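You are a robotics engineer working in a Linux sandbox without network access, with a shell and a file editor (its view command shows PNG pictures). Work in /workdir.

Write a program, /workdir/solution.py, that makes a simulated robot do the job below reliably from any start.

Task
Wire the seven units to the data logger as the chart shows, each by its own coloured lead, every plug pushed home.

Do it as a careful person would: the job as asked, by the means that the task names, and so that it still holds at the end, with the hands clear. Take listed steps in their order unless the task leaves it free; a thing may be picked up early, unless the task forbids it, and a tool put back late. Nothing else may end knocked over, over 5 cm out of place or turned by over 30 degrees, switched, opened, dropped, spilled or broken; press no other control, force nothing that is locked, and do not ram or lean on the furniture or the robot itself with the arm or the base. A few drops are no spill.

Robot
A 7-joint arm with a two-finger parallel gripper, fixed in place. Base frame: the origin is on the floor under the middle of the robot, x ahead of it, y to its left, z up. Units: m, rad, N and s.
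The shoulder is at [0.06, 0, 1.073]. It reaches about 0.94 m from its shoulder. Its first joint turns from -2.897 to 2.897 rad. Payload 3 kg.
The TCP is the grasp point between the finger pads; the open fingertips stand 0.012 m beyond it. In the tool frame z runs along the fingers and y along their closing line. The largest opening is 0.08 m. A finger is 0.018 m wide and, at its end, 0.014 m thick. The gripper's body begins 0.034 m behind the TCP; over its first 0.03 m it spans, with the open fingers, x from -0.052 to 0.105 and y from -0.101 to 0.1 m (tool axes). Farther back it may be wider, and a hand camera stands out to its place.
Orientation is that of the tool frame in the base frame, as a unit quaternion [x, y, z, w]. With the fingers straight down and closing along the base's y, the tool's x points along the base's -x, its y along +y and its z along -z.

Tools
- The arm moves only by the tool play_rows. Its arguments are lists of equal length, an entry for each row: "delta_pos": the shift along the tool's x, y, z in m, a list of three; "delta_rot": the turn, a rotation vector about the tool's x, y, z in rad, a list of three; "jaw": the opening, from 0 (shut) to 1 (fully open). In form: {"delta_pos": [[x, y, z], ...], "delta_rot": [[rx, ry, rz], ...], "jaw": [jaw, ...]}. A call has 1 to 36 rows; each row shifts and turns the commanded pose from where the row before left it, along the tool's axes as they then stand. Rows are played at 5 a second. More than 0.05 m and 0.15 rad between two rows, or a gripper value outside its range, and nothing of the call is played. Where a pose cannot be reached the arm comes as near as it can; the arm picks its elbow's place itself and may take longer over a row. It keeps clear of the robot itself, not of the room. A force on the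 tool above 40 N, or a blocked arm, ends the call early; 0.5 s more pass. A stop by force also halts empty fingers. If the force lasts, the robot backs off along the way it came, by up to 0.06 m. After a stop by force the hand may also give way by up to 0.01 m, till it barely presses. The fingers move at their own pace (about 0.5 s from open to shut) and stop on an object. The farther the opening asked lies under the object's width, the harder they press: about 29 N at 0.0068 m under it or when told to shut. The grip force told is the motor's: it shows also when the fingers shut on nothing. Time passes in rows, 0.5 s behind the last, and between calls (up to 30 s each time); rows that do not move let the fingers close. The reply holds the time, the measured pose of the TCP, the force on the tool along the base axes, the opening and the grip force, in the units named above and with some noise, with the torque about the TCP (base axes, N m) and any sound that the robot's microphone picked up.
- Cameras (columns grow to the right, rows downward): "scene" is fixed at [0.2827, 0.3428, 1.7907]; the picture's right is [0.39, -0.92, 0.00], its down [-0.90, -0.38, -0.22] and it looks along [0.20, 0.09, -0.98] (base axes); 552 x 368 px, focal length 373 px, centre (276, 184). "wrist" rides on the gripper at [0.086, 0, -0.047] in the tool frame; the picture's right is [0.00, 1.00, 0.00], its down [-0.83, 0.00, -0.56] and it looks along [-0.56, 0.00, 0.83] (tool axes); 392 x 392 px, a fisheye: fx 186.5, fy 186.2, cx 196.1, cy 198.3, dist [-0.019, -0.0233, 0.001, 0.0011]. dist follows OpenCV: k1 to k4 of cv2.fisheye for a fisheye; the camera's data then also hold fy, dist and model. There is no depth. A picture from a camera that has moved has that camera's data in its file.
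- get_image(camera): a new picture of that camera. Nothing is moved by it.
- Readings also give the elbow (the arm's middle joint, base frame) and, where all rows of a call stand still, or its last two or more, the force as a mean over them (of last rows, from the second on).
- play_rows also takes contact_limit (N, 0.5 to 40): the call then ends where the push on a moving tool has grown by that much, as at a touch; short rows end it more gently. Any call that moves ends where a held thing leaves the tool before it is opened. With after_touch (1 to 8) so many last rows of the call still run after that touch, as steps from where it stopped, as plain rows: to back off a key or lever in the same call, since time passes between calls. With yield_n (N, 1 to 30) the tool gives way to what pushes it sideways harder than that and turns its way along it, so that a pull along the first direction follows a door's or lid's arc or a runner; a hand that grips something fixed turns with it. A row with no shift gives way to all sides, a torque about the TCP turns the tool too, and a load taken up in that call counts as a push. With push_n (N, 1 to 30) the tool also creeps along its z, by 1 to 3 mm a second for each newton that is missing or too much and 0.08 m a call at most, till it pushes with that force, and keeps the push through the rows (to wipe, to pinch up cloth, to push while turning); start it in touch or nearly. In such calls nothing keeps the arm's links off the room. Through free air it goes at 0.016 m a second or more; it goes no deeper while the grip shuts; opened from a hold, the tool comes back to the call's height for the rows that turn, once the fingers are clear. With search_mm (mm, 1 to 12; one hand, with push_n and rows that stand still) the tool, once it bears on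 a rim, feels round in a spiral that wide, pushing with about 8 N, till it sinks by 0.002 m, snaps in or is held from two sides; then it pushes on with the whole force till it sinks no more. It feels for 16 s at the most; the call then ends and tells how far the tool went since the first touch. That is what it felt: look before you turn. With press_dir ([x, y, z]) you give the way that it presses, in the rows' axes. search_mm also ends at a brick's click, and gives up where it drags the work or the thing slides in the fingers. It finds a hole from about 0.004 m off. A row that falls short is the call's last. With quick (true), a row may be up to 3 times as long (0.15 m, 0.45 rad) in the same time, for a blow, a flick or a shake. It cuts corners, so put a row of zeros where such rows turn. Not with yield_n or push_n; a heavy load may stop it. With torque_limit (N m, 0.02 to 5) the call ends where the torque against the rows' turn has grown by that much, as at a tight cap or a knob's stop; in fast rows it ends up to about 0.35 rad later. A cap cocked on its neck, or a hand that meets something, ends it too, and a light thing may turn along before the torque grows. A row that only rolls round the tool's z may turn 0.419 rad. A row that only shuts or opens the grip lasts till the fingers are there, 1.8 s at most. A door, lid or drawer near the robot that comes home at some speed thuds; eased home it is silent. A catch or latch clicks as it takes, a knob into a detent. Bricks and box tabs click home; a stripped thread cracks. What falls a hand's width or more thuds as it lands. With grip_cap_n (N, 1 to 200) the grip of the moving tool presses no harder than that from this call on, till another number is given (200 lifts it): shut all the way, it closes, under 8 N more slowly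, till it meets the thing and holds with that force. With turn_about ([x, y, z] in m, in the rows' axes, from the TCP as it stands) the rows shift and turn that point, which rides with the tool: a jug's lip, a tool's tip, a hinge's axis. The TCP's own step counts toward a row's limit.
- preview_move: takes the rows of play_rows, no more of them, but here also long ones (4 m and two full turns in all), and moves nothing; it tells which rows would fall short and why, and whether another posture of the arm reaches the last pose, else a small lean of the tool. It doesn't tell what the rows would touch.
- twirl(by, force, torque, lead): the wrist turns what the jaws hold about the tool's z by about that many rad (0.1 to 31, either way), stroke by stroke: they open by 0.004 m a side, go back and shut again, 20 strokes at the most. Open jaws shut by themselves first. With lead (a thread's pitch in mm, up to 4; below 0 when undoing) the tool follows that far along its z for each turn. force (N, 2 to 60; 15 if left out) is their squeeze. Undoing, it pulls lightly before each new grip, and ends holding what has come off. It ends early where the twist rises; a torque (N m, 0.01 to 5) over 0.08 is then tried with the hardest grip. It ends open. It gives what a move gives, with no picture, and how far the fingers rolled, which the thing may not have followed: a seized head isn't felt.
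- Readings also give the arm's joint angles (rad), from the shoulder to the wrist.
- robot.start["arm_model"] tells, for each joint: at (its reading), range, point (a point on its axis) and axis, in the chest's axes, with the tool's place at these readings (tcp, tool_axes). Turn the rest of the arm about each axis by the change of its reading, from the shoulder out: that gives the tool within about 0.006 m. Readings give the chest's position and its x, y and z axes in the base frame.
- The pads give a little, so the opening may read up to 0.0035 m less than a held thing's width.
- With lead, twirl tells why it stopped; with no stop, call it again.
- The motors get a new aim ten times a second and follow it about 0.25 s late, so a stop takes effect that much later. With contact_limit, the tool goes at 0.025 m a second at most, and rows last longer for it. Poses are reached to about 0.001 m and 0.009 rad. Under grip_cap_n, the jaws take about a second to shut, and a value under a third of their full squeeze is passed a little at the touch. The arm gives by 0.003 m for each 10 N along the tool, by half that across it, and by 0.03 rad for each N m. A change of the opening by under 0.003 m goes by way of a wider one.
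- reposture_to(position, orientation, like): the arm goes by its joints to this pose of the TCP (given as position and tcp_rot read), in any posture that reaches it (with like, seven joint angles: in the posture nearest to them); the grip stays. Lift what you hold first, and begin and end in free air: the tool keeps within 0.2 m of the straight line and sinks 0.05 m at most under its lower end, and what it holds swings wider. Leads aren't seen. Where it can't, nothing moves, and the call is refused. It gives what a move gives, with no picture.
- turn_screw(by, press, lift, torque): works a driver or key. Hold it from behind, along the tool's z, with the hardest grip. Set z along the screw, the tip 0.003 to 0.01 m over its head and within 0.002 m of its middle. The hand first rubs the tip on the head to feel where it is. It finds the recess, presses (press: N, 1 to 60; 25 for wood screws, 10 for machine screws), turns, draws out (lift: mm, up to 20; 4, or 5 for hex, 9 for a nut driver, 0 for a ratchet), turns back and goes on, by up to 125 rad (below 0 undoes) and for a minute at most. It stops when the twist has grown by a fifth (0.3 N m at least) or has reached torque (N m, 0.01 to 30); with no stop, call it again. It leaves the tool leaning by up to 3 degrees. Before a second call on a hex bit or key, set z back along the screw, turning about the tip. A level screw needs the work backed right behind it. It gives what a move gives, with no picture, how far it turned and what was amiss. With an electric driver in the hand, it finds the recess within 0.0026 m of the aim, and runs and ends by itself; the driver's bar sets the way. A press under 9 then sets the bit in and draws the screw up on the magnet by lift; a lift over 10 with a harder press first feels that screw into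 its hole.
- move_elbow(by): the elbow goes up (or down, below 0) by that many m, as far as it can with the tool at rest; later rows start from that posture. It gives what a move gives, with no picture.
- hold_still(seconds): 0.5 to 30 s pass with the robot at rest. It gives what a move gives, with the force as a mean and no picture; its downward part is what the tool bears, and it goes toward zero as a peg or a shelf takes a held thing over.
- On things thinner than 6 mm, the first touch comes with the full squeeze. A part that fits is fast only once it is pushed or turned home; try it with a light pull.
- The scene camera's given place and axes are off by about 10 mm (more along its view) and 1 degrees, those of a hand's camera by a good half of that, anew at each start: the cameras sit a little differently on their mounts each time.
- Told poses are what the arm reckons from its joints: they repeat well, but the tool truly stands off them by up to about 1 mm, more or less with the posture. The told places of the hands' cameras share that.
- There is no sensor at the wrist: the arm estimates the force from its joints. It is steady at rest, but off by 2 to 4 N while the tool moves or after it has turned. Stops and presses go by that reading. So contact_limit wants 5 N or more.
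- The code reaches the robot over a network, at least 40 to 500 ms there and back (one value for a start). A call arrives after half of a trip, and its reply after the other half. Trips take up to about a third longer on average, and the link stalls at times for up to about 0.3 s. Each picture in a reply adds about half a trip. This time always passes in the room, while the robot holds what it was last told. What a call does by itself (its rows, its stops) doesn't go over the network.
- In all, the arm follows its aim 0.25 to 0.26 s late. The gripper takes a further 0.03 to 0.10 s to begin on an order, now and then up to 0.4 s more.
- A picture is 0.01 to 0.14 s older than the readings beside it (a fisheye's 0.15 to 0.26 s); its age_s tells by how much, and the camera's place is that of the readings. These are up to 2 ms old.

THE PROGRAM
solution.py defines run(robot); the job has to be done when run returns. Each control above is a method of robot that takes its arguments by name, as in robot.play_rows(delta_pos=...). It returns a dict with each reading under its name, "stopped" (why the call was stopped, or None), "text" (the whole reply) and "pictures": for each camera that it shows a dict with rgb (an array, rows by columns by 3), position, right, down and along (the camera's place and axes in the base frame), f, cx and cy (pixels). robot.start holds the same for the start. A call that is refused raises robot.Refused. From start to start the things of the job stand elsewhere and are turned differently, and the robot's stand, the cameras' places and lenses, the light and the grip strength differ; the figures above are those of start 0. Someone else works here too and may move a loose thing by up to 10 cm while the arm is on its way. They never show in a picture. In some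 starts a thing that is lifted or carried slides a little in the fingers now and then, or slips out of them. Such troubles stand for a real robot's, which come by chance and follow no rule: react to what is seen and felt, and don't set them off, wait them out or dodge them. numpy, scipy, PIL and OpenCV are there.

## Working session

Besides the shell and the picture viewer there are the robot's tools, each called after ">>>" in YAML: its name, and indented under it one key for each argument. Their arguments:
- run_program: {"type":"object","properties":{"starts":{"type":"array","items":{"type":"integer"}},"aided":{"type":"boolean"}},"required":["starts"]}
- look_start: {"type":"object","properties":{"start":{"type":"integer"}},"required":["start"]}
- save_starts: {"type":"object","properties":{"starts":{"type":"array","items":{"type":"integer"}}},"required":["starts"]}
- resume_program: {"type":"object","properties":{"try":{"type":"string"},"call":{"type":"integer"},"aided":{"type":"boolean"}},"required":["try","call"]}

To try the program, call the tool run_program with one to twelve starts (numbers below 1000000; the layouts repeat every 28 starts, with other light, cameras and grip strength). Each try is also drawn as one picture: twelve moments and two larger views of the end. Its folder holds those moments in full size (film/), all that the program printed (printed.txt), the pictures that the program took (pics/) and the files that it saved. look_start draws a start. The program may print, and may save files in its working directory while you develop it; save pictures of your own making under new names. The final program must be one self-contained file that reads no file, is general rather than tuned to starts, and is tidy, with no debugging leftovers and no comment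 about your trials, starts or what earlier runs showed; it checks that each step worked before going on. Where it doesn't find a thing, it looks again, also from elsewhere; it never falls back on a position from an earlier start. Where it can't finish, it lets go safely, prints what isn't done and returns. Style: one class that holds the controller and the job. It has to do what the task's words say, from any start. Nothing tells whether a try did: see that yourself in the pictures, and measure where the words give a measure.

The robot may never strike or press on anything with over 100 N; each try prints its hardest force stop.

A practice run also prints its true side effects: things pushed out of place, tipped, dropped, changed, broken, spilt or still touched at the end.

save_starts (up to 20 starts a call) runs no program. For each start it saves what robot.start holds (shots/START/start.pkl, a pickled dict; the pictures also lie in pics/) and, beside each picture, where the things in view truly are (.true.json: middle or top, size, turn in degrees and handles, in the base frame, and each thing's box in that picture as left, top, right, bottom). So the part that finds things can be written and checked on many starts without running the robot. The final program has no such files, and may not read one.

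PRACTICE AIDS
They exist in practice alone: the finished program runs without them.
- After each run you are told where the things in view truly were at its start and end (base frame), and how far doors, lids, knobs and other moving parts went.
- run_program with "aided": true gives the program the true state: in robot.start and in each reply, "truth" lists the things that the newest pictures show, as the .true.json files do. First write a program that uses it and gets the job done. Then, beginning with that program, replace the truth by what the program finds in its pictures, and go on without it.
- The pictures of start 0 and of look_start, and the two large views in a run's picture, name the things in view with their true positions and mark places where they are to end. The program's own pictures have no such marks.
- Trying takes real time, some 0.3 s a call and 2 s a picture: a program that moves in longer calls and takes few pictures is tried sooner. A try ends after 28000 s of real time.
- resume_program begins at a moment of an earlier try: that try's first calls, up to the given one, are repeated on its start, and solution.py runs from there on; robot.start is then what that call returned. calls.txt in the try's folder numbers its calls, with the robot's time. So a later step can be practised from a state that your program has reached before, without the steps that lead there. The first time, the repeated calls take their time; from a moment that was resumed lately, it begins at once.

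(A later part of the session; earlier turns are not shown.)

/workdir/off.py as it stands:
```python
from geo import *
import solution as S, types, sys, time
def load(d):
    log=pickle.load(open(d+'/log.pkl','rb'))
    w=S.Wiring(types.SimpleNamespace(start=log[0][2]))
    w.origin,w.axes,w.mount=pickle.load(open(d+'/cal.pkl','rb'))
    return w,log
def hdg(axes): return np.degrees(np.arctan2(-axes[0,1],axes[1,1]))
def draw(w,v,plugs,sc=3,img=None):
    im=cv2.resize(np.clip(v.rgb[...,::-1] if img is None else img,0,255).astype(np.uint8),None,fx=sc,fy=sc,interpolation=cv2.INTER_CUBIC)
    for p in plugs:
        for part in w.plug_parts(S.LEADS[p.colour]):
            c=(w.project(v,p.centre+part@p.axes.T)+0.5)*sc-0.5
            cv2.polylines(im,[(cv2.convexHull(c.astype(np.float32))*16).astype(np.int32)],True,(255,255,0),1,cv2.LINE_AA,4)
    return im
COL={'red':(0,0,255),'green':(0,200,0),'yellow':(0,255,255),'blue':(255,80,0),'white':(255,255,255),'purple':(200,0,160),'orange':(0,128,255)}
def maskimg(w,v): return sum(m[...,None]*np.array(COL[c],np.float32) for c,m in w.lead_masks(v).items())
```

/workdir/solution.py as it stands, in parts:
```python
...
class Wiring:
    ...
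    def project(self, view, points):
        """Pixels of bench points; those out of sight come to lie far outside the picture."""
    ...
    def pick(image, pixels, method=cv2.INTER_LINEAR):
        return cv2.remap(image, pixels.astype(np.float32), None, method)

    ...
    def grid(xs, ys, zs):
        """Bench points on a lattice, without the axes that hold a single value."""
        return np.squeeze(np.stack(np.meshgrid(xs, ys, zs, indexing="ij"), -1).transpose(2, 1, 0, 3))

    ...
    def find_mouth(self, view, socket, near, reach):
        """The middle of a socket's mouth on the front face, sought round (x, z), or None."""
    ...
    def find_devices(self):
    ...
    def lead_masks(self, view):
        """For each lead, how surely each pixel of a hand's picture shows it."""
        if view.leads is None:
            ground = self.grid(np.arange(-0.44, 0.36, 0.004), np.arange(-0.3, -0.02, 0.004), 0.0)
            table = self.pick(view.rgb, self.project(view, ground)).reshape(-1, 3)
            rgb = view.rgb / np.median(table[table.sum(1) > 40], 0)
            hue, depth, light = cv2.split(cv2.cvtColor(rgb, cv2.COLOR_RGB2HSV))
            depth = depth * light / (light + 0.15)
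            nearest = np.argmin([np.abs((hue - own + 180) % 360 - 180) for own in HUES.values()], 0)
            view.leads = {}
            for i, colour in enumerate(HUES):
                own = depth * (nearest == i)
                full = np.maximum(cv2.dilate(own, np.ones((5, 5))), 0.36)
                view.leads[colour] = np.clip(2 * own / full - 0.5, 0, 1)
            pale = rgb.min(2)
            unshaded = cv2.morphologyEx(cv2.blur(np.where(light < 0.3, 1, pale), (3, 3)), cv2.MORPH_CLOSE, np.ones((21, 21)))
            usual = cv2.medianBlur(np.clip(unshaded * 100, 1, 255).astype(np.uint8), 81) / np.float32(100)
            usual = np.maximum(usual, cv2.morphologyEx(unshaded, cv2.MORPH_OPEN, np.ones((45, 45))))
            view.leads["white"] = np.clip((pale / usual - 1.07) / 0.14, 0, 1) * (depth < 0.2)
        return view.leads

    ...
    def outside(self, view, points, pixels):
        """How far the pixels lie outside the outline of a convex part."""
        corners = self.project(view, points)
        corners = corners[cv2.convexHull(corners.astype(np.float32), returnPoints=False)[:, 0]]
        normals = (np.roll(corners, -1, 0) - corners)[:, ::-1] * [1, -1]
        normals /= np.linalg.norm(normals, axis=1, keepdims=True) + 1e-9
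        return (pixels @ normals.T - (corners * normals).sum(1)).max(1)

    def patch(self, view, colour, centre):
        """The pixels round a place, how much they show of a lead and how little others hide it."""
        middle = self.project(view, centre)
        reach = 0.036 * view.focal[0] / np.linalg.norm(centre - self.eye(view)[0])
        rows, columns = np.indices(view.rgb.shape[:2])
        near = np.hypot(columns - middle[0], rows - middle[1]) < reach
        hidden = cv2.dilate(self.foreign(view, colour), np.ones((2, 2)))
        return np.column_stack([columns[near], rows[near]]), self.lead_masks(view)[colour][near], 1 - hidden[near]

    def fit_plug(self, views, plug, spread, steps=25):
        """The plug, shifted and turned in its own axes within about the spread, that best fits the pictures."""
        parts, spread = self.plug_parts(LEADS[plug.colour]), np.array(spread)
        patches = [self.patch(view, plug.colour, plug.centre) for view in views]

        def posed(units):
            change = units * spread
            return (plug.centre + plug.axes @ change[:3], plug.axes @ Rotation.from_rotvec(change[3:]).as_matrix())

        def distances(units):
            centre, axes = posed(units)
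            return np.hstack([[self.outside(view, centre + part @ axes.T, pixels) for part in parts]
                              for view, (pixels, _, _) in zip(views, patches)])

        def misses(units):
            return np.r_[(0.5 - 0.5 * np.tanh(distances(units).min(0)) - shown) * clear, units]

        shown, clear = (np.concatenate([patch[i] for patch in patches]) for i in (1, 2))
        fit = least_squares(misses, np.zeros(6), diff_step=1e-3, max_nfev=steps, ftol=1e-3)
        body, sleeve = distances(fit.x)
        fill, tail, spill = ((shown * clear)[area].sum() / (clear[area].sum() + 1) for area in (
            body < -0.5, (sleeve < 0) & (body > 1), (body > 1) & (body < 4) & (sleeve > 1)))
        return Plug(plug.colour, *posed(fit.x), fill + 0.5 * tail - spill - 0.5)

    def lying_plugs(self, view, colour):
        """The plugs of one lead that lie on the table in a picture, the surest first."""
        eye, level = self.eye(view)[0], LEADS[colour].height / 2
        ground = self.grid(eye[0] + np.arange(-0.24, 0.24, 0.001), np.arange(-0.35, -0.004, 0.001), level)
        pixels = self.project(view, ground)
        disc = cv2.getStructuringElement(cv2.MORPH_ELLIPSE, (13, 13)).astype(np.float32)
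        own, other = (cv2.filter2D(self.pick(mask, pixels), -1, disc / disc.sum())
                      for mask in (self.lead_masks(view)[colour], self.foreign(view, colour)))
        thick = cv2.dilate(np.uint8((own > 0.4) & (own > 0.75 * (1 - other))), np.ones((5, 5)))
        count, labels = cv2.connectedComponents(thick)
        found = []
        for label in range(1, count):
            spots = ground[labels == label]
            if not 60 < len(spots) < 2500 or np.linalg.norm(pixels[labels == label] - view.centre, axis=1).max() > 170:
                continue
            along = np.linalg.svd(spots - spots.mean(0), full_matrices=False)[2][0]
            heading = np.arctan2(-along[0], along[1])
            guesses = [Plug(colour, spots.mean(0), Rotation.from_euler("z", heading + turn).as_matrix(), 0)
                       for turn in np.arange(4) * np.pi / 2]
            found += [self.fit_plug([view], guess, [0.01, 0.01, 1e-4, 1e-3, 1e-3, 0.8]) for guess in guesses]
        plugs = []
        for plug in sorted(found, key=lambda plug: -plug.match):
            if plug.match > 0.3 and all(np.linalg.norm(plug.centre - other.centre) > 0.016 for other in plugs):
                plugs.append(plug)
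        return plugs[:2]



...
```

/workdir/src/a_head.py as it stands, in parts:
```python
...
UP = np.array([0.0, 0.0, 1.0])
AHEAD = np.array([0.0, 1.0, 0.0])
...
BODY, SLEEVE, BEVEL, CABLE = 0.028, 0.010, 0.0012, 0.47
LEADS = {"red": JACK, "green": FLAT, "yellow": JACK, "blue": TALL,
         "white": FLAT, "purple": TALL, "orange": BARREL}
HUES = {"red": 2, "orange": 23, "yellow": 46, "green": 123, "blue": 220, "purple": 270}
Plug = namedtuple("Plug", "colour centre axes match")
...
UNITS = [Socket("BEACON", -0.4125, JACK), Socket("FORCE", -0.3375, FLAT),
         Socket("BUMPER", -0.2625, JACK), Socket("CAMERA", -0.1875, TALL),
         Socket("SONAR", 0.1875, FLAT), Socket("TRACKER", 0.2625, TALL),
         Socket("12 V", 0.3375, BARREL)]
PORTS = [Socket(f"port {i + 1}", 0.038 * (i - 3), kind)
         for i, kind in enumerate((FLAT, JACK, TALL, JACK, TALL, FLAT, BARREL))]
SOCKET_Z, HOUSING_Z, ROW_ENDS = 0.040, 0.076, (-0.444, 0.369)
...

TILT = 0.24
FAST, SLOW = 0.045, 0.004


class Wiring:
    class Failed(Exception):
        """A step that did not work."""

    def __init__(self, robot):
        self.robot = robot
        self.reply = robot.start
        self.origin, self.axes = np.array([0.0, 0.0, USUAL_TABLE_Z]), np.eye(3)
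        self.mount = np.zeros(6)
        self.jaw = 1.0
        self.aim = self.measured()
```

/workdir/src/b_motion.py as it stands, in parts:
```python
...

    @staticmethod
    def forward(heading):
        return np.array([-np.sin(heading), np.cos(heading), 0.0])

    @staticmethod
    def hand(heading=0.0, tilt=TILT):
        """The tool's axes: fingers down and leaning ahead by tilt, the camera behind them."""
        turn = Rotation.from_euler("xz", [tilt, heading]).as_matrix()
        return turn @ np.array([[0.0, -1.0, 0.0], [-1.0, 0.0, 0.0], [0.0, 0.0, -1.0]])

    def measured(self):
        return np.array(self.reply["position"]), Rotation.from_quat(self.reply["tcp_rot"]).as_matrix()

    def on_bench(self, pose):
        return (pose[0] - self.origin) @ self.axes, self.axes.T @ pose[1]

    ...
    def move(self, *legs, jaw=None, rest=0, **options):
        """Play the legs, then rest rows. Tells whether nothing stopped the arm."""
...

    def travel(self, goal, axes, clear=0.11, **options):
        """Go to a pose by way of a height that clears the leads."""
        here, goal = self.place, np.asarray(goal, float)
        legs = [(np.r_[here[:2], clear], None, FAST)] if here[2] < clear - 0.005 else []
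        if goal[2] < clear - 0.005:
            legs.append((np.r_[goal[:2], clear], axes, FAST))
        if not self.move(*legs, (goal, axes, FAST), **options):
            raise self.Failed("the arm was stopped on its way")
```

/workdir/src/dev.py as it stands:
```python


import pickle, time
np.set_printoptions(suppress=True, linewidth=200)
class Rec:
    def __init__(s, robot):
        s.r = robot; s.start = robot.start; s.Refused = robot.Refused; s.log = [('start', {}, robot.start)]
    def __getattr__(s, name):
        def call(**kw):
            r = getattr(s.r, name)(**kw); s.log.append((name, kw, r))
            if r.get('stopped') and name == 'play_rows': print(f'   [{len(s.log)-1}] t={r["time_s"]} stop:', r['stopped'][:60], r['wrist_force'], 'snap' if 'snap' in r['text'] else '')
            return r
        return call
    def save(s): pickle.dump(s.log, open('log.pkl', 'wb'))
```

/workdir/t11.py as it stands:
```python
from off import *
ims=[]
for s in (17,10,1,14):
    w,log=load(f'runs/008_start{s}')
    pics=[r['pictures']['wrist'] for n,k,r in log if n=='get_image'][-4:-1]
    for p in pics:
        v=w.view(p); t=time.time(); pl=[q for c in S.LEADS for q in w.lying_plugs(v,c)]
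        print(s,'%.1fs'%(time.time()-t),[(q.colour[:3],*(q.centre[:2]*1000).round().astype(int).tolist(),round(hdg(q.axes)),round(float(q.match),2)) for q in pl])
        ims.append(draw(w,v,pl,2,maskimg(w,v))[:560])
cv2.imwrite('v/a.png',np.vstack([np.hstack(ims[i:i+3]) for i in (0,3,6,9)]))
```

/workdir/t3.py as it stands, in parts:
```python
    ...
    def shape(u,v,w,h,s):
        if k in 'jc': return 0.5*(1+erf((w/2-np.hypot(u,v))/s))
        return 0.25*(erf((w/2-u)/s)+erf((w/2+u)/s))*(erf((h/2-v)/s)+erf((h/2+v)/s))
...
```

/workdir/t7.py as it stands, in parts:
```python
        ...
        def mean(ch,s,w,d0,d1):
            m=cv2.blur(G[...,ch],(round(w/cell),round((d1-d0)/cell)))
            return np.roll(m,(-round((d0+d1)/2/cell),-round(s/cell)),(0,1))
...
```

View /workdir/v/a.png

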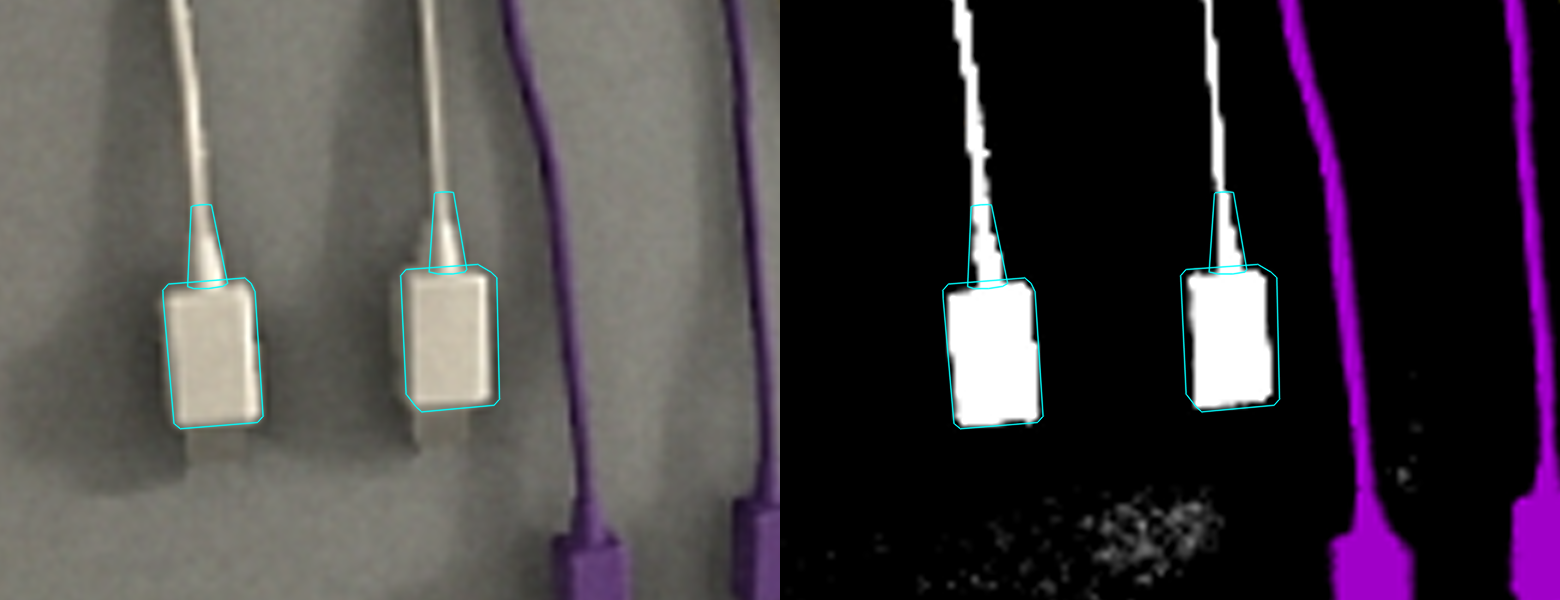

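```bash
cd /workdir && cat > src/f_plugs.py <<'E'
    # ---------------------------------------------------------------- seeing leads and plugs

    def lead_masks(self, view):
        """For each lead, how surely each pixel of a hand's picture shows it."""
        if view.leads is None:
            ground = self.grid(np.arange(-0.44, 0.36, 0.004), np.arange(-0.3, -0.02, 0.004), 0.0)
            table = self.pick(view.rgb, self.project(view, ground)).reshape(-1, 3)
            rgb = view.rgb / np.median(table[table.sum(1) > 40], 0)
            hue, depth, light = cv2.split(cv2.cvtColor(rgb, cv2.COLOR_RGB2HSV))
            depth = depth * light / (light + 0.15)
            nearest = np.argmin([np.abs((hue - own + 180) % 360 - 180) for own in HUES.values()], 0)
            view.leads = {}
            for i, colour in enumerate(HUES):
                own = depth * (nearest == i)
                full = np.maximum(cv2.dilate(own, np.ones((5, 5))), 0.36)
                view.leads[colour] = np.clip(2 * own / full - 0.5, 0, 1)
            pale = rgb.min(2)
            unshaded = cv2.blur(np.where(light < 0.3, 1, pale), (3, 3))
            unshaded = cv2.morphologyEx(unshaded, cv2.MORPH_CLOSE, np.ones((21, 21)))
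            usual = np.maximum(cv2.morphologyEx(unshaded, cv2.MORPH_OPEN, np.ones((45, 45))),
                               cv2.medianBlur(np.uint8(np.clip(unshaded * 100, 1, 255)), 81) / np.float32(100))
            view.leads["white"] = np.clip((pale / usual - 1.07) / 0.14, 0, 1) * (depth < 0.2)
        return view.leads

    def foreign(self, view, colour):
        masks = self.lead_masks(view)
        return np.max([masks[other] for other in LEADS if other != colour], 0)

    @staticmethod
    def plug_parts(colour):
        """Corners of what surely shows a plug's colour (body, sleeve) and of what may; y points to the tip."""
        kind = LEADS[colour]
        half = np.array([kind.width, BODY, kind.height]) / 2
        body = np.array([signs * (half - BEVEL * (1 - edge))
                         for signs in product((-1, 1), repeat=3) for edge in np.eye(3)])

        def cone(*rings):
            return np.array([[radius * np.cos(a), -BODY / 2 - back, radius * np.sin(a)]
                             for a in np.arange(8) * np.pi / 4 for radius, back in rings])

        lit = body[body[:, 2] > 0] if colour == "white" else body
        return lit, cone((0.002, 0), (0.001, 0.016)), body, cone((0.0045, 0), (0.0045, 0.02))

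    def outside(self, view, points, pixels):
        """How far the pixels lie outside the outline of a convex part."""
        corners = self.project(view, points)
        corners = corners[cv2.convexHull(corners.astype(np.float32), returnPoints=False)[:, 0]]
        normals = (np.roll(corners, -1, 0) - corners)[:, ::-1] * [1, -1]
        normals /= np.linalg.norm(normals, axis=1, keepdims=True) + 1e-9
        return (pixels @ normals.T - (corners * normals).sum(1)).max(1)

    def patch(self, view, colour, centre):
        """The pixels round a place, how much they show of a lead and how little others hide it."""
        middle = self.project(view, centre)
        reach = 0.033 * view.focal[0] / np.linalg.norm(centre - self.eye(view)[0])
        rows, columns = np.indices(view.rgb.shape[:2])
        near = np.hypot(columns - middle[0], rows - middle[1]) < reach
        hidden = cv2.dilate(self.foreign(view, colour), np.ones((2, 2)))
        return np.column_stack([columns[near], rows[near]]), self.lead_masks(view)[colour][near], 1 - hidden[near]

    def fit_plug(self, views, plug, spread, steps=20):
        """The plug, shifted and turned in its own axes within about the spread, that best fits the pictures."""
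        parts, spread = self.plug_parts(plug.colour), np.array(spread)
        patches = [self.patch(view, plug.colour, plug.centre) for view in views]
        shown, clear = (np.concatenate([patch[i] for patch in patches]) for i in (1, 2))

        def posed(units):
            change = np.zeros(6)
            change[spread > 0] = units * spread[spread > 0]
            return plug.centre + plug.axes @ change[:3], plug.axes @ Rotation.from_rotvec(change[3:]).as_matrix()

        def distances(units):
            centre, axes = posed(units)
            return np.hstack([[self.outside(view, centre + part @ axes.T, pixels) for part in parts]
                              for view, (pixels, _, _) in zip(views, patches)])

        def misses(units):
            cover = 0.5 - 0.5 * np.tanh(distances(units))
            return np.r_[(np.clip(shown, cover[:2].max(0), cover.max(0)) - shown) * clear, units]

        fit = least_squares(misses, np.zeros(np.count_nonzero(spread)), max_nfev=steps, ftol=1e-3)
        lit, sleeve, body, cable = distances(fit.x)
        fill, tail, spill = ((shown * clear)[area].sum() / (clear[area].sum() + 1) for area in (
            lit < -0.5, (sleeve < 0) & (body > 1), (body > 1) & (body < 4) & (cable > 0)))
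        return Plug(plug.colour, *posed(fit.x), fill + 0.5 * tail - spill - 0.5)

    def lying_plugs(self, view, colour):
        """The plugs of one lead that lie on the table in a picture, the surest first."""
        eye, level = self.eye(view)[0], LEADS[colour].height / 2
        ground = self.grid(eye[0] + np.arange(-0.2, 0.2, 0.001), np.arange(-0.35, -0.004, 0.001), level)
        pixels = self.project(view, ground)
        disc = cv2.getStructuringElement(cv2.MORPH_ELLIPSE, (13, 13)).astype(np.float32)
        own, other = (cv2.filter2D(self.pick(mask, pixels), -1, disc / disc.sum())
                      for mask in (self.lead_masks(view)[colour], self.foreign(view, colour)))
        thick = cv2.dilate(np.uint8((own > 0.4) & (own > 0.75 * (1 - other))), np.ones((5, 5)))
        count, labels = cv2.connectedComponents(thick)
        found = []
        for label in range(1, count):
            spots = ground[labels == label]
            if not 60 < len(spots) < 2500 or np.linalg.norm(pixels[labels == label] - view.centre, axis=1).max() > 170:
                continue
            along = np.linalg.svd(spots - spots.mean(0), full_matrices=False)[2][0]
            guesses = [Plug(colour, spots.mean(0), self.level(np.arctan2(-along[0], along[1]) + turn), 0)
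                       for turn in np.arange(4) * np.pi / 2]
            rough = [self.fit_plug([view], guess, FLAT_ON_TABLE, steps=3) for guess in guesses]
            found.append(self.fit_plug([view], max(rough, key=lambda plug: plug.match), FLAT_ON_TABLE))
        found = [plug for plug in found if plug.match > 0.55 and plug.centre[1] < -0.008]
        return sorted(found, key=lambda plug: -plug.match)[:2]

    def look_down(self, x, y=-0.15):
        """A picture from straight over a place; notes where free plugs lie in it."""
        for tilt in (-0.25, 0, 0.2):
            axes = self.hand(0, tilt)
            goal = np.array([x, min(y, -0.1), 0.2]) - axes @ CAMERA
            if self.reaches(goal, axes):
                break
        self.travel(goal, axes, jaw=0.08, rest=2)
        view = self.look()
        view.plugs = [plug for colour in LEADS if self.open_ends(colour) for plug in self.lying_plugs(view, colour)]
        self.lying = view.plugs + [
            old for old in self.lying if abs(old.centre[0] - x) > 0.13
            and all(np.linalg.norm(old.centre - plug.centre) > 0.02 for plug in view.plugs)]
        return view

    def seek(self, colour, side):
        """A picture from over a free plug of the lead, and that plug; of two, the one to the given side."""
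        def outermost(plugs):
            return max((plug for plug in plugs if plug.colour == colour),
                       key=lambda plug: side * plug.centre[0], default=None)

        known = outermost(self.lying)
        start = self.place[0] if known is None else known.centre[0]
        places = sorted(STATIONS, key=lambda place: abs(place[0] - start))
        for place in places if known is None else [known.centre[:2]] + places:
            for _ in range(3):
                view = self.look_down(*place)
                plug = outermost(view.plugs)
                if plug is None:
                    break
                if abs(plug.centre[0] - place[0]) < 0.035 and abs(plug.centre[1] - min(place[1], -0.1)) < 0.1:
                    return view, plug
                place = plug.centre[:2]
        raise self.Failed(f"no free {colour} plug was seen")

E
cat > src/g_take.py <<'E'
    # ---------------------------------------------------------------- taking a plug

    def clutter(self, view, plug):
        """A function that gives the areas (mm²) of other cables, own cable and plugs in a rectangle on the table."""
        cell, line = 0.001, np.arange(-0.2, 0.2, 0.001)
        ground = self.grid(plug.centre[0] + line, plug.centre[1] + line, 0.006)
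        pixels = self.project(view, ground)

        def footprint(other, back, front, margin):
            local = (ground - other.centre)[..., :2] @ other.axes[:2, :2]
            return ((np.abs(local[..., 0]) < LEADS[other.colour].width / 2 + margin)
                    & (local[..., 1] > -back) & (local[..., 1] < front))

        others = [other for other in view.plugs if np.linalg.norm(other.centre - plug.centre) > 0.01]
        solid = ground[..., 1] > -0.001
        for other in others:
            solid |= footprint(other, BODY / 2 + 0.003, BODY / 2 + LEADS[other.colour].tip, 0.001)
        for socket, colour in self.filled.items():
            solid |= footprint(self.seated(socket, colour), BODY / 2 + 0.022, BODY / 2, 0.003)
        masks = {colour: self.pick(mask, pixels) for colour, mask in self.lead_masks(view).items()}
        masks["white"] *= ~footprint(plug, -BODY / 2 + 0.002, BODY / 2 + 0.016, 0)
        own = masks.pop(plug.colour) * ~footprint(plug, BODY / 2 + SLEEVE, BODY / 2 + 0.005, 0.004)
        layers = np.dstack([np.max(list(masks.values()), 0) > 0.5, own > 0.5, solid]).astype(np.float32)

        def areas(centre, heading, across, along):
            spots = centre + self.grid(np.arange(*across, cell), np.arange(*along, cell), 0.0) @ self.level(heading).T
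            return self.pick(layers, (spots - ground[0, 0])[..., :2] / cell).sum((0, 1))

        return areas

    @staticmethod
    def hand_fits(place, heading):
        """Whether the hand's body stays clear of the devices with the fingers down on the table."""
        return -place[1] > 0.004 + 0.022 * abs(np.cos(heading)) + 0.1 * abs(np.sin(heading))

    def plan_grip(self, plug, areas):
        """The least hindered way to grip a plug by its sides, or None."""
        kind, heading, grips = LEADS[plug.colour], self.heading(plug.axes), []
        covered = areas(plug.centre, heading, (-kind.width / 2, kind.width / 2), (-BODY / 2, BODY / 2 + kind.tip))[0]
        for skew, back, play, shift in product((0, -0.15, 0.15, -0.3, 0.3, -0.45, 0.45), (0.0025, 0, 0.006),
                                               (0.005, 0.003), (0, -0.0015, 0.0015)):
            place = plug.centre + plug.axes @ [shift, -back, 0]
            if not self.hand_fits(place, heading + skew) or not -2.2 < heading + skew < 2.2:
                continue
            gap = (kind.width + 0.022 * abs(np.sin(skew))) / 2 + play
            fingers = sum(areas(place, heading + skew, across, (-0.009, 0.013))
                          for across in ((gap, gap + FINGER), (-gap - FINGER, -gap)))
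            between = areas(place, heading + skew, (-gap, gap), (-0.009, 0.013))
            cables = fingers[0] + fingers[1] + between[0] + between[1]
            cost = (6 * skew ** 2 + 100 * abs(back - 0.0025) + 200 * abs(shift) + 0.3 * (play < 0.004)
                    + min(cables / 20, 1) + between[0] / 12 + covered / 12 + fingers[2] / 3)
            grips.append(Grip(cost, place, heading + skew, 2 * gap, cables > 8))
        return min(grips, key=lambda grip: grip.cost, default=None)

    def lower(self, place):
        """Lower the open fingers gently; gives by how much something stopped them short."""
        self.move((place + 0.024 * UP, None, 0.02))
        if self.move((place, None, SLOW), contact_limit=7):
            return 0.0
        short = self.place[2] - place[2]
        self.move((np.r_[place[:2], self.place[2] + 0.001], None, SLOW))
        return short

    def take(self, view, plug, grip, tilt):
        """Grip a plug; gives its pose in the tool's axes."""
        kind = LEADS[plug.colour]
        self.travel(np.r_[grip.place[:2], 0.075], self.hand(grip.heading, tilt), jaw=0.06, rest=2)
        near = self.look()
        found = self.fit_plug([view, near], plug, [0.004, 0.004, 0.004, 0.1, 0, 0.1])
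        if found.match < 0.5 or np.linalg.norm((found.centre - plug.centre)[:2]) > 0.008:
            raise self.Failed(f"the {plug.colour} plug no longer lies where it did")
        raised = max(found.centre[2] - kind.height / 2 - 0.001, 0)
        place = np.r_[(grip.place + found.centre - plug.centre)[:2], GRIP_Z + max(raised, 0.0035 * grip.shallow)]
        self.move((place + 0.045 * UP, None, FAST), jaw=grip.opening)
        if self.lower(place) > (0.002 if grip.shallow else 0.0055):
            raise self.Hindered(f"something lies in the way of the fingers at the {plug.colour} plug")
        self.move(jaw=0, rest=1)
        if self.reply["width"] > kind.width + 0.001 and not grip.shallow:
            self.move(jaw=grip.opening, rest=1)
            self.move((place + 0.004 * UP, None, SLOW))
            self.move(jaw=0, rest=1)
        if not self.holds(kind):
            raise self.Hindered(f"the fingers did not close flat on the {plug.colour} plug")
        centre = (np.r_[found.centre[:2], kind.height / 2 + raised] - self.place) @ self.turn
        return Plug(plug.colour, centre * [1, 0, 1], self.turn.T @ self.level(grip.heading), 1)

    def holds(self, kind):
        return abs(self.reply["width"] - (kind.width - 0.0008)) < 0.0012

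    def let_go(self):
        """Open a little and rise clear."""
        self.move(jaw=max(self.reply["width"] + 0.005, self.jaw * 0.08), rest=2)
        self.move((np.r_[self.place[:2], max(self.place[2], 0.09)], None, 0.025))

    def trace(self, view, plug):
        """Points and headings along the cable, from behind a plug on."""
        own, other = self.lead_masks(view)[plug.colour], self.foreign(view, plug.colour)
        place, heading = plug.centre - plug.axes[:, 1] * (BODY / 2 + SLEEVE), self.heading(plug.axes)
        place[2], path = 0.004, []
        bends = np.linspace(-0.6, 0.6, 25)
        for _ in range(30):
            rays = place - np.array([np.outer(np.arange(2, 16) * 0.001, self.forward(heading + b)) for b in bends])
            pixels = self.project(view, rays)
            seen = (self.pick(cv2.blur(own, (3, 3)), pixels) + 0.3 * self.pick(other, pixels)).mean(1)
            best = np.argmax(seen - 0.2 * bends ** 2)
            if seen[best] < 0.2:
                break
            heading += bends[best]
            place = place - 0.004 * self.forward(heading)
            path.append((place, heading))
        return path

    def pull_out(self, view, plug, areas):
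        """Draw a plug by its cable to a place where the fingers have room."""
        grips = []
        for (i, (place, heading)), skew in product(enumerate(self.trace(view, plug)), (0, -0.3, 0.3, -0.6, 0.6)):
            if not self.hand_fits(place, heading + skew) or not -2.2 < heading + skew < 2.2:
                continue
            gap = 0.006 + 0.011 * abs(np.tan(skew))
            under = areas(place, heading + skew, (-gap - FINGER, gap + FINGER), (-0.01, 0.011))
            grips.append(Grip(0.05 * abs(i - 2) + 2 * skew ** 2 + under[0] / 10 + under[2] / 3,
                              place, heading + skew, 2 * gap, False))
        if not grips:
            raise self.Failed(f"the {plug.colour} cable offers no hold")
        grip = min(grips, key=lambda grip: grip.cost)
        length = np.linalg.norm(grip.place - plug.centre)

        def cost(spot):
            room = areas(spot, 0, (-0.03, 0.03), (-0.022, 0.028))
            far = max([np.hypot(spot[0] - socket.x, spot[1] - length) + length - 0.38
                       for socket, colour in self.filled.items() if colour == plug.colour] + [0])
            return (room[0] / 60 + room[1] / 200 + room[2] / 30 + 100 * far + 12 * np.linalg.norm(spot - plug.centre)
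                    + 50 * max(spot[1] - plug.centre[1] + 0.03, 0))

        spots = self.grid(np.clip(plug.centre[0] + np.arange(-0.1, 0.105, 0.01), -0.5, 0.32),
                          np.arange(-0.2, -0.07, 0.01), 0.0).reshape(-1, 3)
        goal = np.r_[min(spots, key=cost)[:2] - [0, length], PINCH_Z]
        self.travel(np.r_[grip.place[:2], 0.06], self.hand(grip.heading, 0.05), jaw=grip.opening)
        if self.lower(np.r_[grip.place[:2], PINCH_Z - 0.003]) > 0.009:
            raise self.Failed(f"something lies in the way of the fingers at the {plug.colour} cable")
        self.move(jaw=0, rest=1)
        if not 0.002 < self.reply["width"] < 0.009:
            raise self.Failed(f"the fingers did not get the {plug.colour} cable")
        back = self.place + 0.004 * UP - 0.035 * self.forward(self.heading(plug.axes))
        back[1] = min(back[1], self.place[1])
        self.move((self.place + 0.004 * UP, None, SLOW), (back, None, 0.015), (back + 0.015 * UP, None, 0.015),
                  (goal + 0.02 * UP, self.hand(0, 0.05), 0.02), (goal + 0.004 * UP, None, 0.01))
        self.let_go()
        self.lying = [plug._replace(centre=goal + length * AHEAD)] + [p for p in self.lying if p is not plug]

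E
cat > src/h_insert.py <<'E'
    # ---------------------------------------------------------------- plugging in

    @staticmethod
    def seated(socket, colour):
        return Plug(colour, np.array([socket.x, -BODY / 2, SOCKET_Z]), np.eye(3), 1)

    def stance(self, socket):
        """The hand's tilt, and the roll of a round plug, with which the arm reaches a socket."""
        stances = [(TILT, 0), (0.34, 0)] + [(0.34, roll) for roll in (-0.12, -0.22, -0.32) if socket.kind.round]
        for tilt, roll in stances:
            axes = Rotation.from_rotvec(roll * AHEAD).as_matrix() @ self.hand(0, tilt)
            if self.reaches([socket.x, -0.002, SOCKET_Z + 0.01], axes):
                break
        return tilt, roll

    @staticmethod
    def carrying(held, centre, roll):
        """The tool's pose that puts the held plug at a place, pointing at the faces."""
        axes = Rotation.from_rotvec(roll * AHEAD).as_matrix() @ held.axes.T
        return centre - axes @ held.centre, axes

    def in_hand(self, view, held):
        """The held plug's pose in the tool's axes, as a picture shows it."""
        place, axes = self.on_bench((view.position, view.axes))
        turn = axes @ CAMERA_AXES.T
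        place, turn = self.place, self.turn
        guess = Plug(held.colour, place + turn @ held.centre, turn @ held.axes, 0)
        found = self.fit_plug([view], guess, [0.001, 0.0005, 0.003, 0.1, 0, 0])
        return Plug(held.colour, (found.centre - place) @ turn, turn.T @ found.axes, found.match)

    def carry(self, held, socket, roll):
        """Bring the held plug before a socket, low enough for the camera to see both."""
        here = self.place
        goal, axes = self.carrying(held, np.array([socket.x, -BODY / 2 - 0.035, SOCKET_Z - 0.009]), roll)
        self.move((np.r_[here[:2], 0.04], None, 0.015), (np.r_[here[0], min(here[1], -0.07), CARRY_Z], None, 0.025),
                  (np.r_[goal[0], -0.07, CARRY_Z], axes, 0.03), (np.r_[goal[:2], CARRY_Z], None, 0.02),
                  (goal, None, 0.012), rest=2)
        if self.reply["stopped"] or not self.holds(socket.kind):
            raise self.Failed(f"the {held.colour} plug slipped or caught on its way")

    def push(self, goal, limit):
        """Push toward a place; tells whether a catch was heard."""
        self.move((goal, None, 0.001), contact_limit=limit)
        return "snap" in self.reply["text"]

    def insert(self, held, socket, roll):
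        """Put the held plug into the socket before it and push it home."""
        view = self.look()
        seen = self.in_hand(view, held)
        mouth = self.find_mouth(view, socket, (socket.x, SOCKET_Z), 0.003)
        self.note("in hand", view, held, seen, mouth, socket)
        if held.colour != "white" and socket.name != "BUMPER":
            held = seen
        home, axes = self.carrying(held, self.seated(socket, held.colour).centre, roll)
        tip = socket.kind.tip
        self.move((home - (tip + 0.004) * AHEAD, axes, 0.008), rest=1)
        snapped = self.push(home + 0.003 * AHEAD, 10)
        self.note("entry", home, snapped)
        if self.measured_place()[1] < home[1] - tip + 0.0035:
            self.move((home - (tip + 0.001) * AHEAD, axes, 0.004))
            self.move(rest=2, push_n=15, search_mm=4, press_dir=(AHEAD @ self.turn).tolist())
            self.aim = self.measured()
            snapped = "snap" in self.reply["text"]
            self.note("search", home, snapped)
            if self.place[1] < home[1] - tip + 0.0035:
                raise self.Failed(f"the {held.colour} plug did not find the mouth of {socket.name}")
        if not snapped:
            self.move((self.place - 0.001 * AHEAD, None, 0.002))
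            snapped = self.push(np.r_[self.place[0], home[1] + 0.008, self.place[2]], 24)
            self.note("press", home, snapped)
        self.move((self.place - 0.0005 * AHEAD, None, 0.002))
        self.let_go()
        self.filled[socket] = held.colour

    def put_down(self):
        """Lay down whatever the fingers hold, back from the faces, and rise clear."""
        if self.jaw == 0 and self.reply["width"] > 0.002 and self.place[2] > 0.028:
            spot = np.r_[self.place[0], min(self.place[1], -0.1), self.place[2]]
            self.move((spot, self.hand(), 0.015))
            self.move((np.r_[spot[:2], GRIP_Z + 0.004], None, 0.006), contact_limit=8)
        self.let_go()

E
cat > src/j_job.py <<'E'
    # ---------------------------------------------------------------- the job

    def open_ends(self, colour):
        return [socket for socket in self.chart[colour] if socket not in self.filled]

    def plug_one(self, colour, force):
        """One attempt to put a free plug of the lead into one of its open sockets."""
        ends = sorted(self.open_ends(colour), key=lambda socket: socket.x)
        known = [plug.centre[0] for plug in self.lying if plug.colour == colour]
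        socket = max(ends, key=lambda end: FAR_FIRST * abs(end.x - np.mean(known or [0])))
        view, plug = self.seek(colour, 1 if socket is ends[-1] else -1)
        areas = self.clutter(view, plug)
        grip = self.plan_grip(plug, areas)
        self.note("plan", view, plug, grip, socket)
        if grip is None or grip.cost > force:
            return self.pull_out(view, plug, areas)
        tilt, roll = self.stance(socket)
        held = self.take(view, plug, grip, tilt)
        self.lying = [other for other in self.lying if other is not plug]
        self.carry(held, socket, roll)
        self.insert(held, socket, roll)
        self.note("after", socket, colour)

    def wire(self, colour):
        bear = 3
        for attempt in range(8):
            if not self.open_ends(colour):
                return
            try:
                self.plug_one(colour, bear)
                bear = 3 + attempt
            except self.Failed as why:
                print(why)
                self.put_down()
                bear = -1 if isinstance(why, self.Hindered) else 3 + attempt

    def work(self):
        self.find_devices()
        self.note("found")
        for place in STATIONS:
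            self.look_down(*place)
        for colour in ORDER:
            self.wire(colour)
E
python3 - <<'E'
import re
s=open('/workdir/src/a_head.py').read()
s=s.replace('''TILT = 0.24
FAST, SLOW = 0.045, 0.004
''','''CAMERA, FINGER = np.array([0.086, 0, -0.047]), 0.015
TILT = 0.24
FAST, SLOW = 0.045, 0.004
PINCH_Z, GRIP_Z, CARRY_Z = 0.0135, 0.016, 0.075
STATIONS = [(-0.33, -0.15), (-0.05, -0.15), (0.22, -0.15)]
FLAT_ON_TABLE = [0.01, 0.01, 0, 0, 0, 0.8]
Grip = namedtuple("Grip", "cost place heading opening shallow")
FAR_FIRST = 1
ORDER = ["orange", "white", "purple", "yellow", "blue", "red", "green"]
''')
s=s.replace('''        """A step that did not work."""
''','''        """A step that did not work."""

    class Hindered(Failed):
        """A plug that cannot be gripped as it lies."""
''')
s=s.replace('''        self.aim = self.measured()
''','''        self.aim = self.measured()
        self.chart = {colour: (unit, PORTS[port - 1]) for colour, unit, port in zip(LEADS, UNITS, (2, 1, 4, 3, 6, 5, 7))}
        self.filled, self.lying = {}, []
''')
open('/workdir/src/a_head.py','w').write(s)
s=open('/workdir/src/b_motion.py').read()
s=s.replace('''    @staticmethod
    def hand(''','''    @staticmethod
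    def level(heading):
        return Rotation.from_rotvec(heading * UP).as_matrix()

    @staticmethod
    def heading(axes):
        return np.arctan2(-axes[0, 1], axes[1, 1])

    @staticmethod
    def hand(''')
s=s.replace('''    def on_bench(self, pose):''','''    def measured_place(self):
        return self.on_bench(self.measured())[0]

    def on_bench(self, pose):''')
s=s.replace('''    def travel(self''','''    def reaches(self, goal, axes):
        shifts, turns, _ = self.rows([(goal, axes, 0.1)])
        reply = self.robot.preview_move(delta_pos=shifts, delta_rot=turns, jaw=[self.jaw] * len(shifts))
        return "fall short" not in reply["text"]

    def travel(self''')
open('/workdir/src/b_motion.py','w').write(s)
s=open('/workdir/src/h_insert.py').read()
s=s.replace('''        place, axes = self.on_bench((view.position, view.axes))
        turn = axes @ CAMERA_AXES.T
''','')
open('/workdir/src/h_insert.py','w').write(s)
E
mv src/dev.py src/zdev.py; cat > mk.sh <<'E'
#!/bin/bash
cd /workdir; cat src/[a-w]_*.py src/zdev.py src/$1.py > solution.py; python3 -m py_compile solution.py
E
cat > src/zdev.py <<'E'


import pickle, time, traceback, copy
np.set_printoptions(suppress=True, linewidth=200)
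mm=lambda p: (np.asarray(p)*1000).round(1).tolist()
class Rec:
    def __init__(s, robot):
        s.r = robot; s.start = robot.start; s.Refused = robot.Refused; s.log = [('start', {}, robot.start)]; s.notes=[]
    def __getattr__(s, name):
        def call(**kw):
            r = getattr(s.r, name)(**kw); s.log.append((name, kw, r))
            if r.get('stopped') and name == 'play_rows' and 'contact_limit' not in kw: print(f'   [{len(s.log)-1}] t={r["time_s"]} stop:', r['stopped'][:80], r['wrist_force'])
            return r
        return call
    def save(s): pickle.dump(s.log, open('log.pkl', 'wb')); pickle.dump(s.notes, open('notes.pkl', 'wb'))
class Dev(Wiring):
    def look(s,camera='wrist'):
        v=super().look(camera); v.n=len(s.robot.log)-1; v.pose=(s.place,s.turn); return v
    def true(s,colour):
        out=[]
        for t in s.reply.get('truth',[]):
            if t['name']==colour+' plug':
                y=np.radians(t['yaw']+90);h=np.array([np.cos(y),np.sin(y),0])@s.axes
                out.append((mm((np.array(t['centre'])-s.origin)@s.axes),round(np.degrees(np.arctan2(-h[0],h[1]))),t.get('tilt')))
        return out
    def pull_out(s,view,plug,areas):
        print(f'   PULL [{len(s.robot.log)}]',plug.colour); return super().pull_out(view,plug,areas)
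    def note(s,what,*a):
        n=len(s.robot.log)-1; F=(np.array(s.reply['wrist_force'])@s.axes).round(1).tolist()
        plain=lambda x: x.n if isinstance(x,SimpleNamespace) else tuple(plain(y) for y in x) if isinstance(x,tuple) else x
        s.robot.notes.append((what,n,[plain(x) for x in a],(s.place,s.turn),[(k.name,c) for k,c in s.filled.items()]))
        if what=='found':
            pickle.dump((s.origin,s.axes,s.mount),open('cal.pkl','wb')); print('frame',s.origin.round(4),'mount',mm(s.mount))
        if what=='plan':
            v,p,g,k=a; print(f'[{n}] t={s.reply["time_s"]:.0f} {p.colour}->{k.name} at',mm(p.centre[:2]),round(np.degrees(s.heading(p.axes))),'m%.2f'%p.match,'grip',None if g is None else (round(float(g.cost),1),round(np.degrees(g.heading)),bool(g.shallow)))
        if what=='in hand':
            v,h,q,m,k=a; print('     hand',mm((q.centre-h.centre)@h.axes),'pitch %.1f'%np.degrees(Rotation.from_matrix(h.axes.T@q.axes).as_rotvec()[0]),'m%.2f'%q.match,'mouth',None if m is None else mm(m-[k.x,0,SOCKET_Z]),'w',s.reply['width'])
        if what in('entry','search','press'):
            print('    ',what,mm(s.measured_place()-a[0]),'snap' if a[1] else '',F)
E
cat > src/x2.py <<'E'
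def run(robot):
    rec=Rec(robot); w=Dev(rec)
    try:
        w.work()
        for x in (-0.33,-0.05,0.22): w.look_down(x,-0.1)
        print('filled',len(w.filled))
    except Exception: traceback.print_exc(file=__import__('sys').stdout)
    finally: rec.save()
E
./mk.sh x2; sed -i 's/for part in w.plug_parts(S.LEADS\[p.colour\])/for part in w.plug_parts(p.colour)[1:3]/' off.py; python3 t11.py | cut -c1-330
```

```text
17 0.7s [('red', -297, -94, 5, 0.96), ('red', -250, -90, 5, 0.96), ('gre', -400, -93, -14, 0.9), ('gre', -446, -81, -14, 0.86), ('blu', -149, -112, 11, 0.95)]
17 1.1s [('red', -250, -90, 5, 0.86), ('yel', 1, -108, -12, 0.95), ('yel', -44, -102, -10, 0.93), ('blu', -150, -112, 11, 0.92), ('blu', -103, -102, 3, 0.88), ('pur', 78, -93, 5, 0.96), ('pur', 126, -88, 5, 0.95)]
17 1.3s [('whi', 170, -62, 11, 0.98), ('whi', 217, -53, 11, 0.98), ('pur', 127, -89, 6, 0.93), ('pur', 80, -93, 6, 0.89), ('ora', 268, -159, -21, 0.96), ('ora', 317, -169, -21, 0.95)]
10 0.8s [('red', -282, -87, -9, 0.96), ('red', -235, -94, -10, 0.96), ('gre', -341, -103, -33, 0.96), ('gre', -381, -77, -33, 0.94), ('blu', -187, -119, 17, 0.96), ('blu', -141, -106, 16, 0.96)]
10 1.6s [('red', -235, -94, -8, 0.94), ('yel', -70, -67, 33, 0.95), ('yel', -30, -42, 33, 0.95), ('blu', -141, -106, 17, 0.95), ('blu', -187, -119, 17, 0.95), ('whi', 129, -131, 25, 0.96), ('pur', 76, -82, 22, 0.96), ('pur', 121, -62, 25, 0.95)]
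10 1.8s [('whi', 172, -108, 27, 0.96), ('whi', 128, -129, 25, 0.95), ('pur', 120, -61, 26, 0.93), ('pur', 76, -81, 24, 0.93), ('ora', 253, -131, -37, 0.97), ('ora', 292, -160, -36, 0.96)]
1 1.3s [('red', -267, -114, 23, 0.97), ('red', -219, -100, 21, 0.95), ('gre', -351, -76, -17, 0.95), ('gre', -397, -62, -16, 0.93), ('blu', -175, -89, 11, 0.95)]
1 1.3s [('red', -219, -100, 22, 0.9), ('yel', -38, -96, -27, 0.96), ('yel', -81, -72, -30, 0.95), ('blu', -129, -75, 15, 0.93), ('blu', -175, -89, 13, 0.93), ('whi', 142, -70, 0, 0.96), ('pur', 38, -33, -30, 0.94), ('pur', 79, -58, -30, 0.94)]
1 1.1s [('whi', 142, -69, 0, 0.97), ('whi', 190, -69, 0, 0.97), ('pur', 78, -58, -29, 0.91), ('pur', 37, -32, -29, 0.89), ('ora', 355, -51, -14, 0.94), ('ora', 308, -39, -15, 0.93)]
14 0.9s [('red', -260, -149, 23, 0.97), ('red', -216, -131, 23, 0.95), ('gre', -387, -97, 0, 0.94), ('gre', -435, -96, 0, 0.92), ('blu', -217, -52, 3, 0.96), ('blu', -170, -49, 4, 0.95)]
14 1.0s [('red', -217, -131, 24, 0.93), ('yel', -34, -45, 23, 0.93), ('yel', 10, -27, 22, 0.91), ('blu', -170, -49, 4, 0.94), ('blu', -217, -52, 4, 0.94), ('pur', 72, -56, 11, 0.96), ('pur', 119, -46, 12, 0.95)]
14 1.1s [('whi', 207, -101, 6, 0.97), ('whi', 159, -105, 5, 0.93), ('pur', 118, -46, 13, 0.92), ('pur', 71, -56, 13, 0.91), ('ora', 311, -83, -18, 0.95), ('ora', 357, -97, -18, 0.95)]
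```

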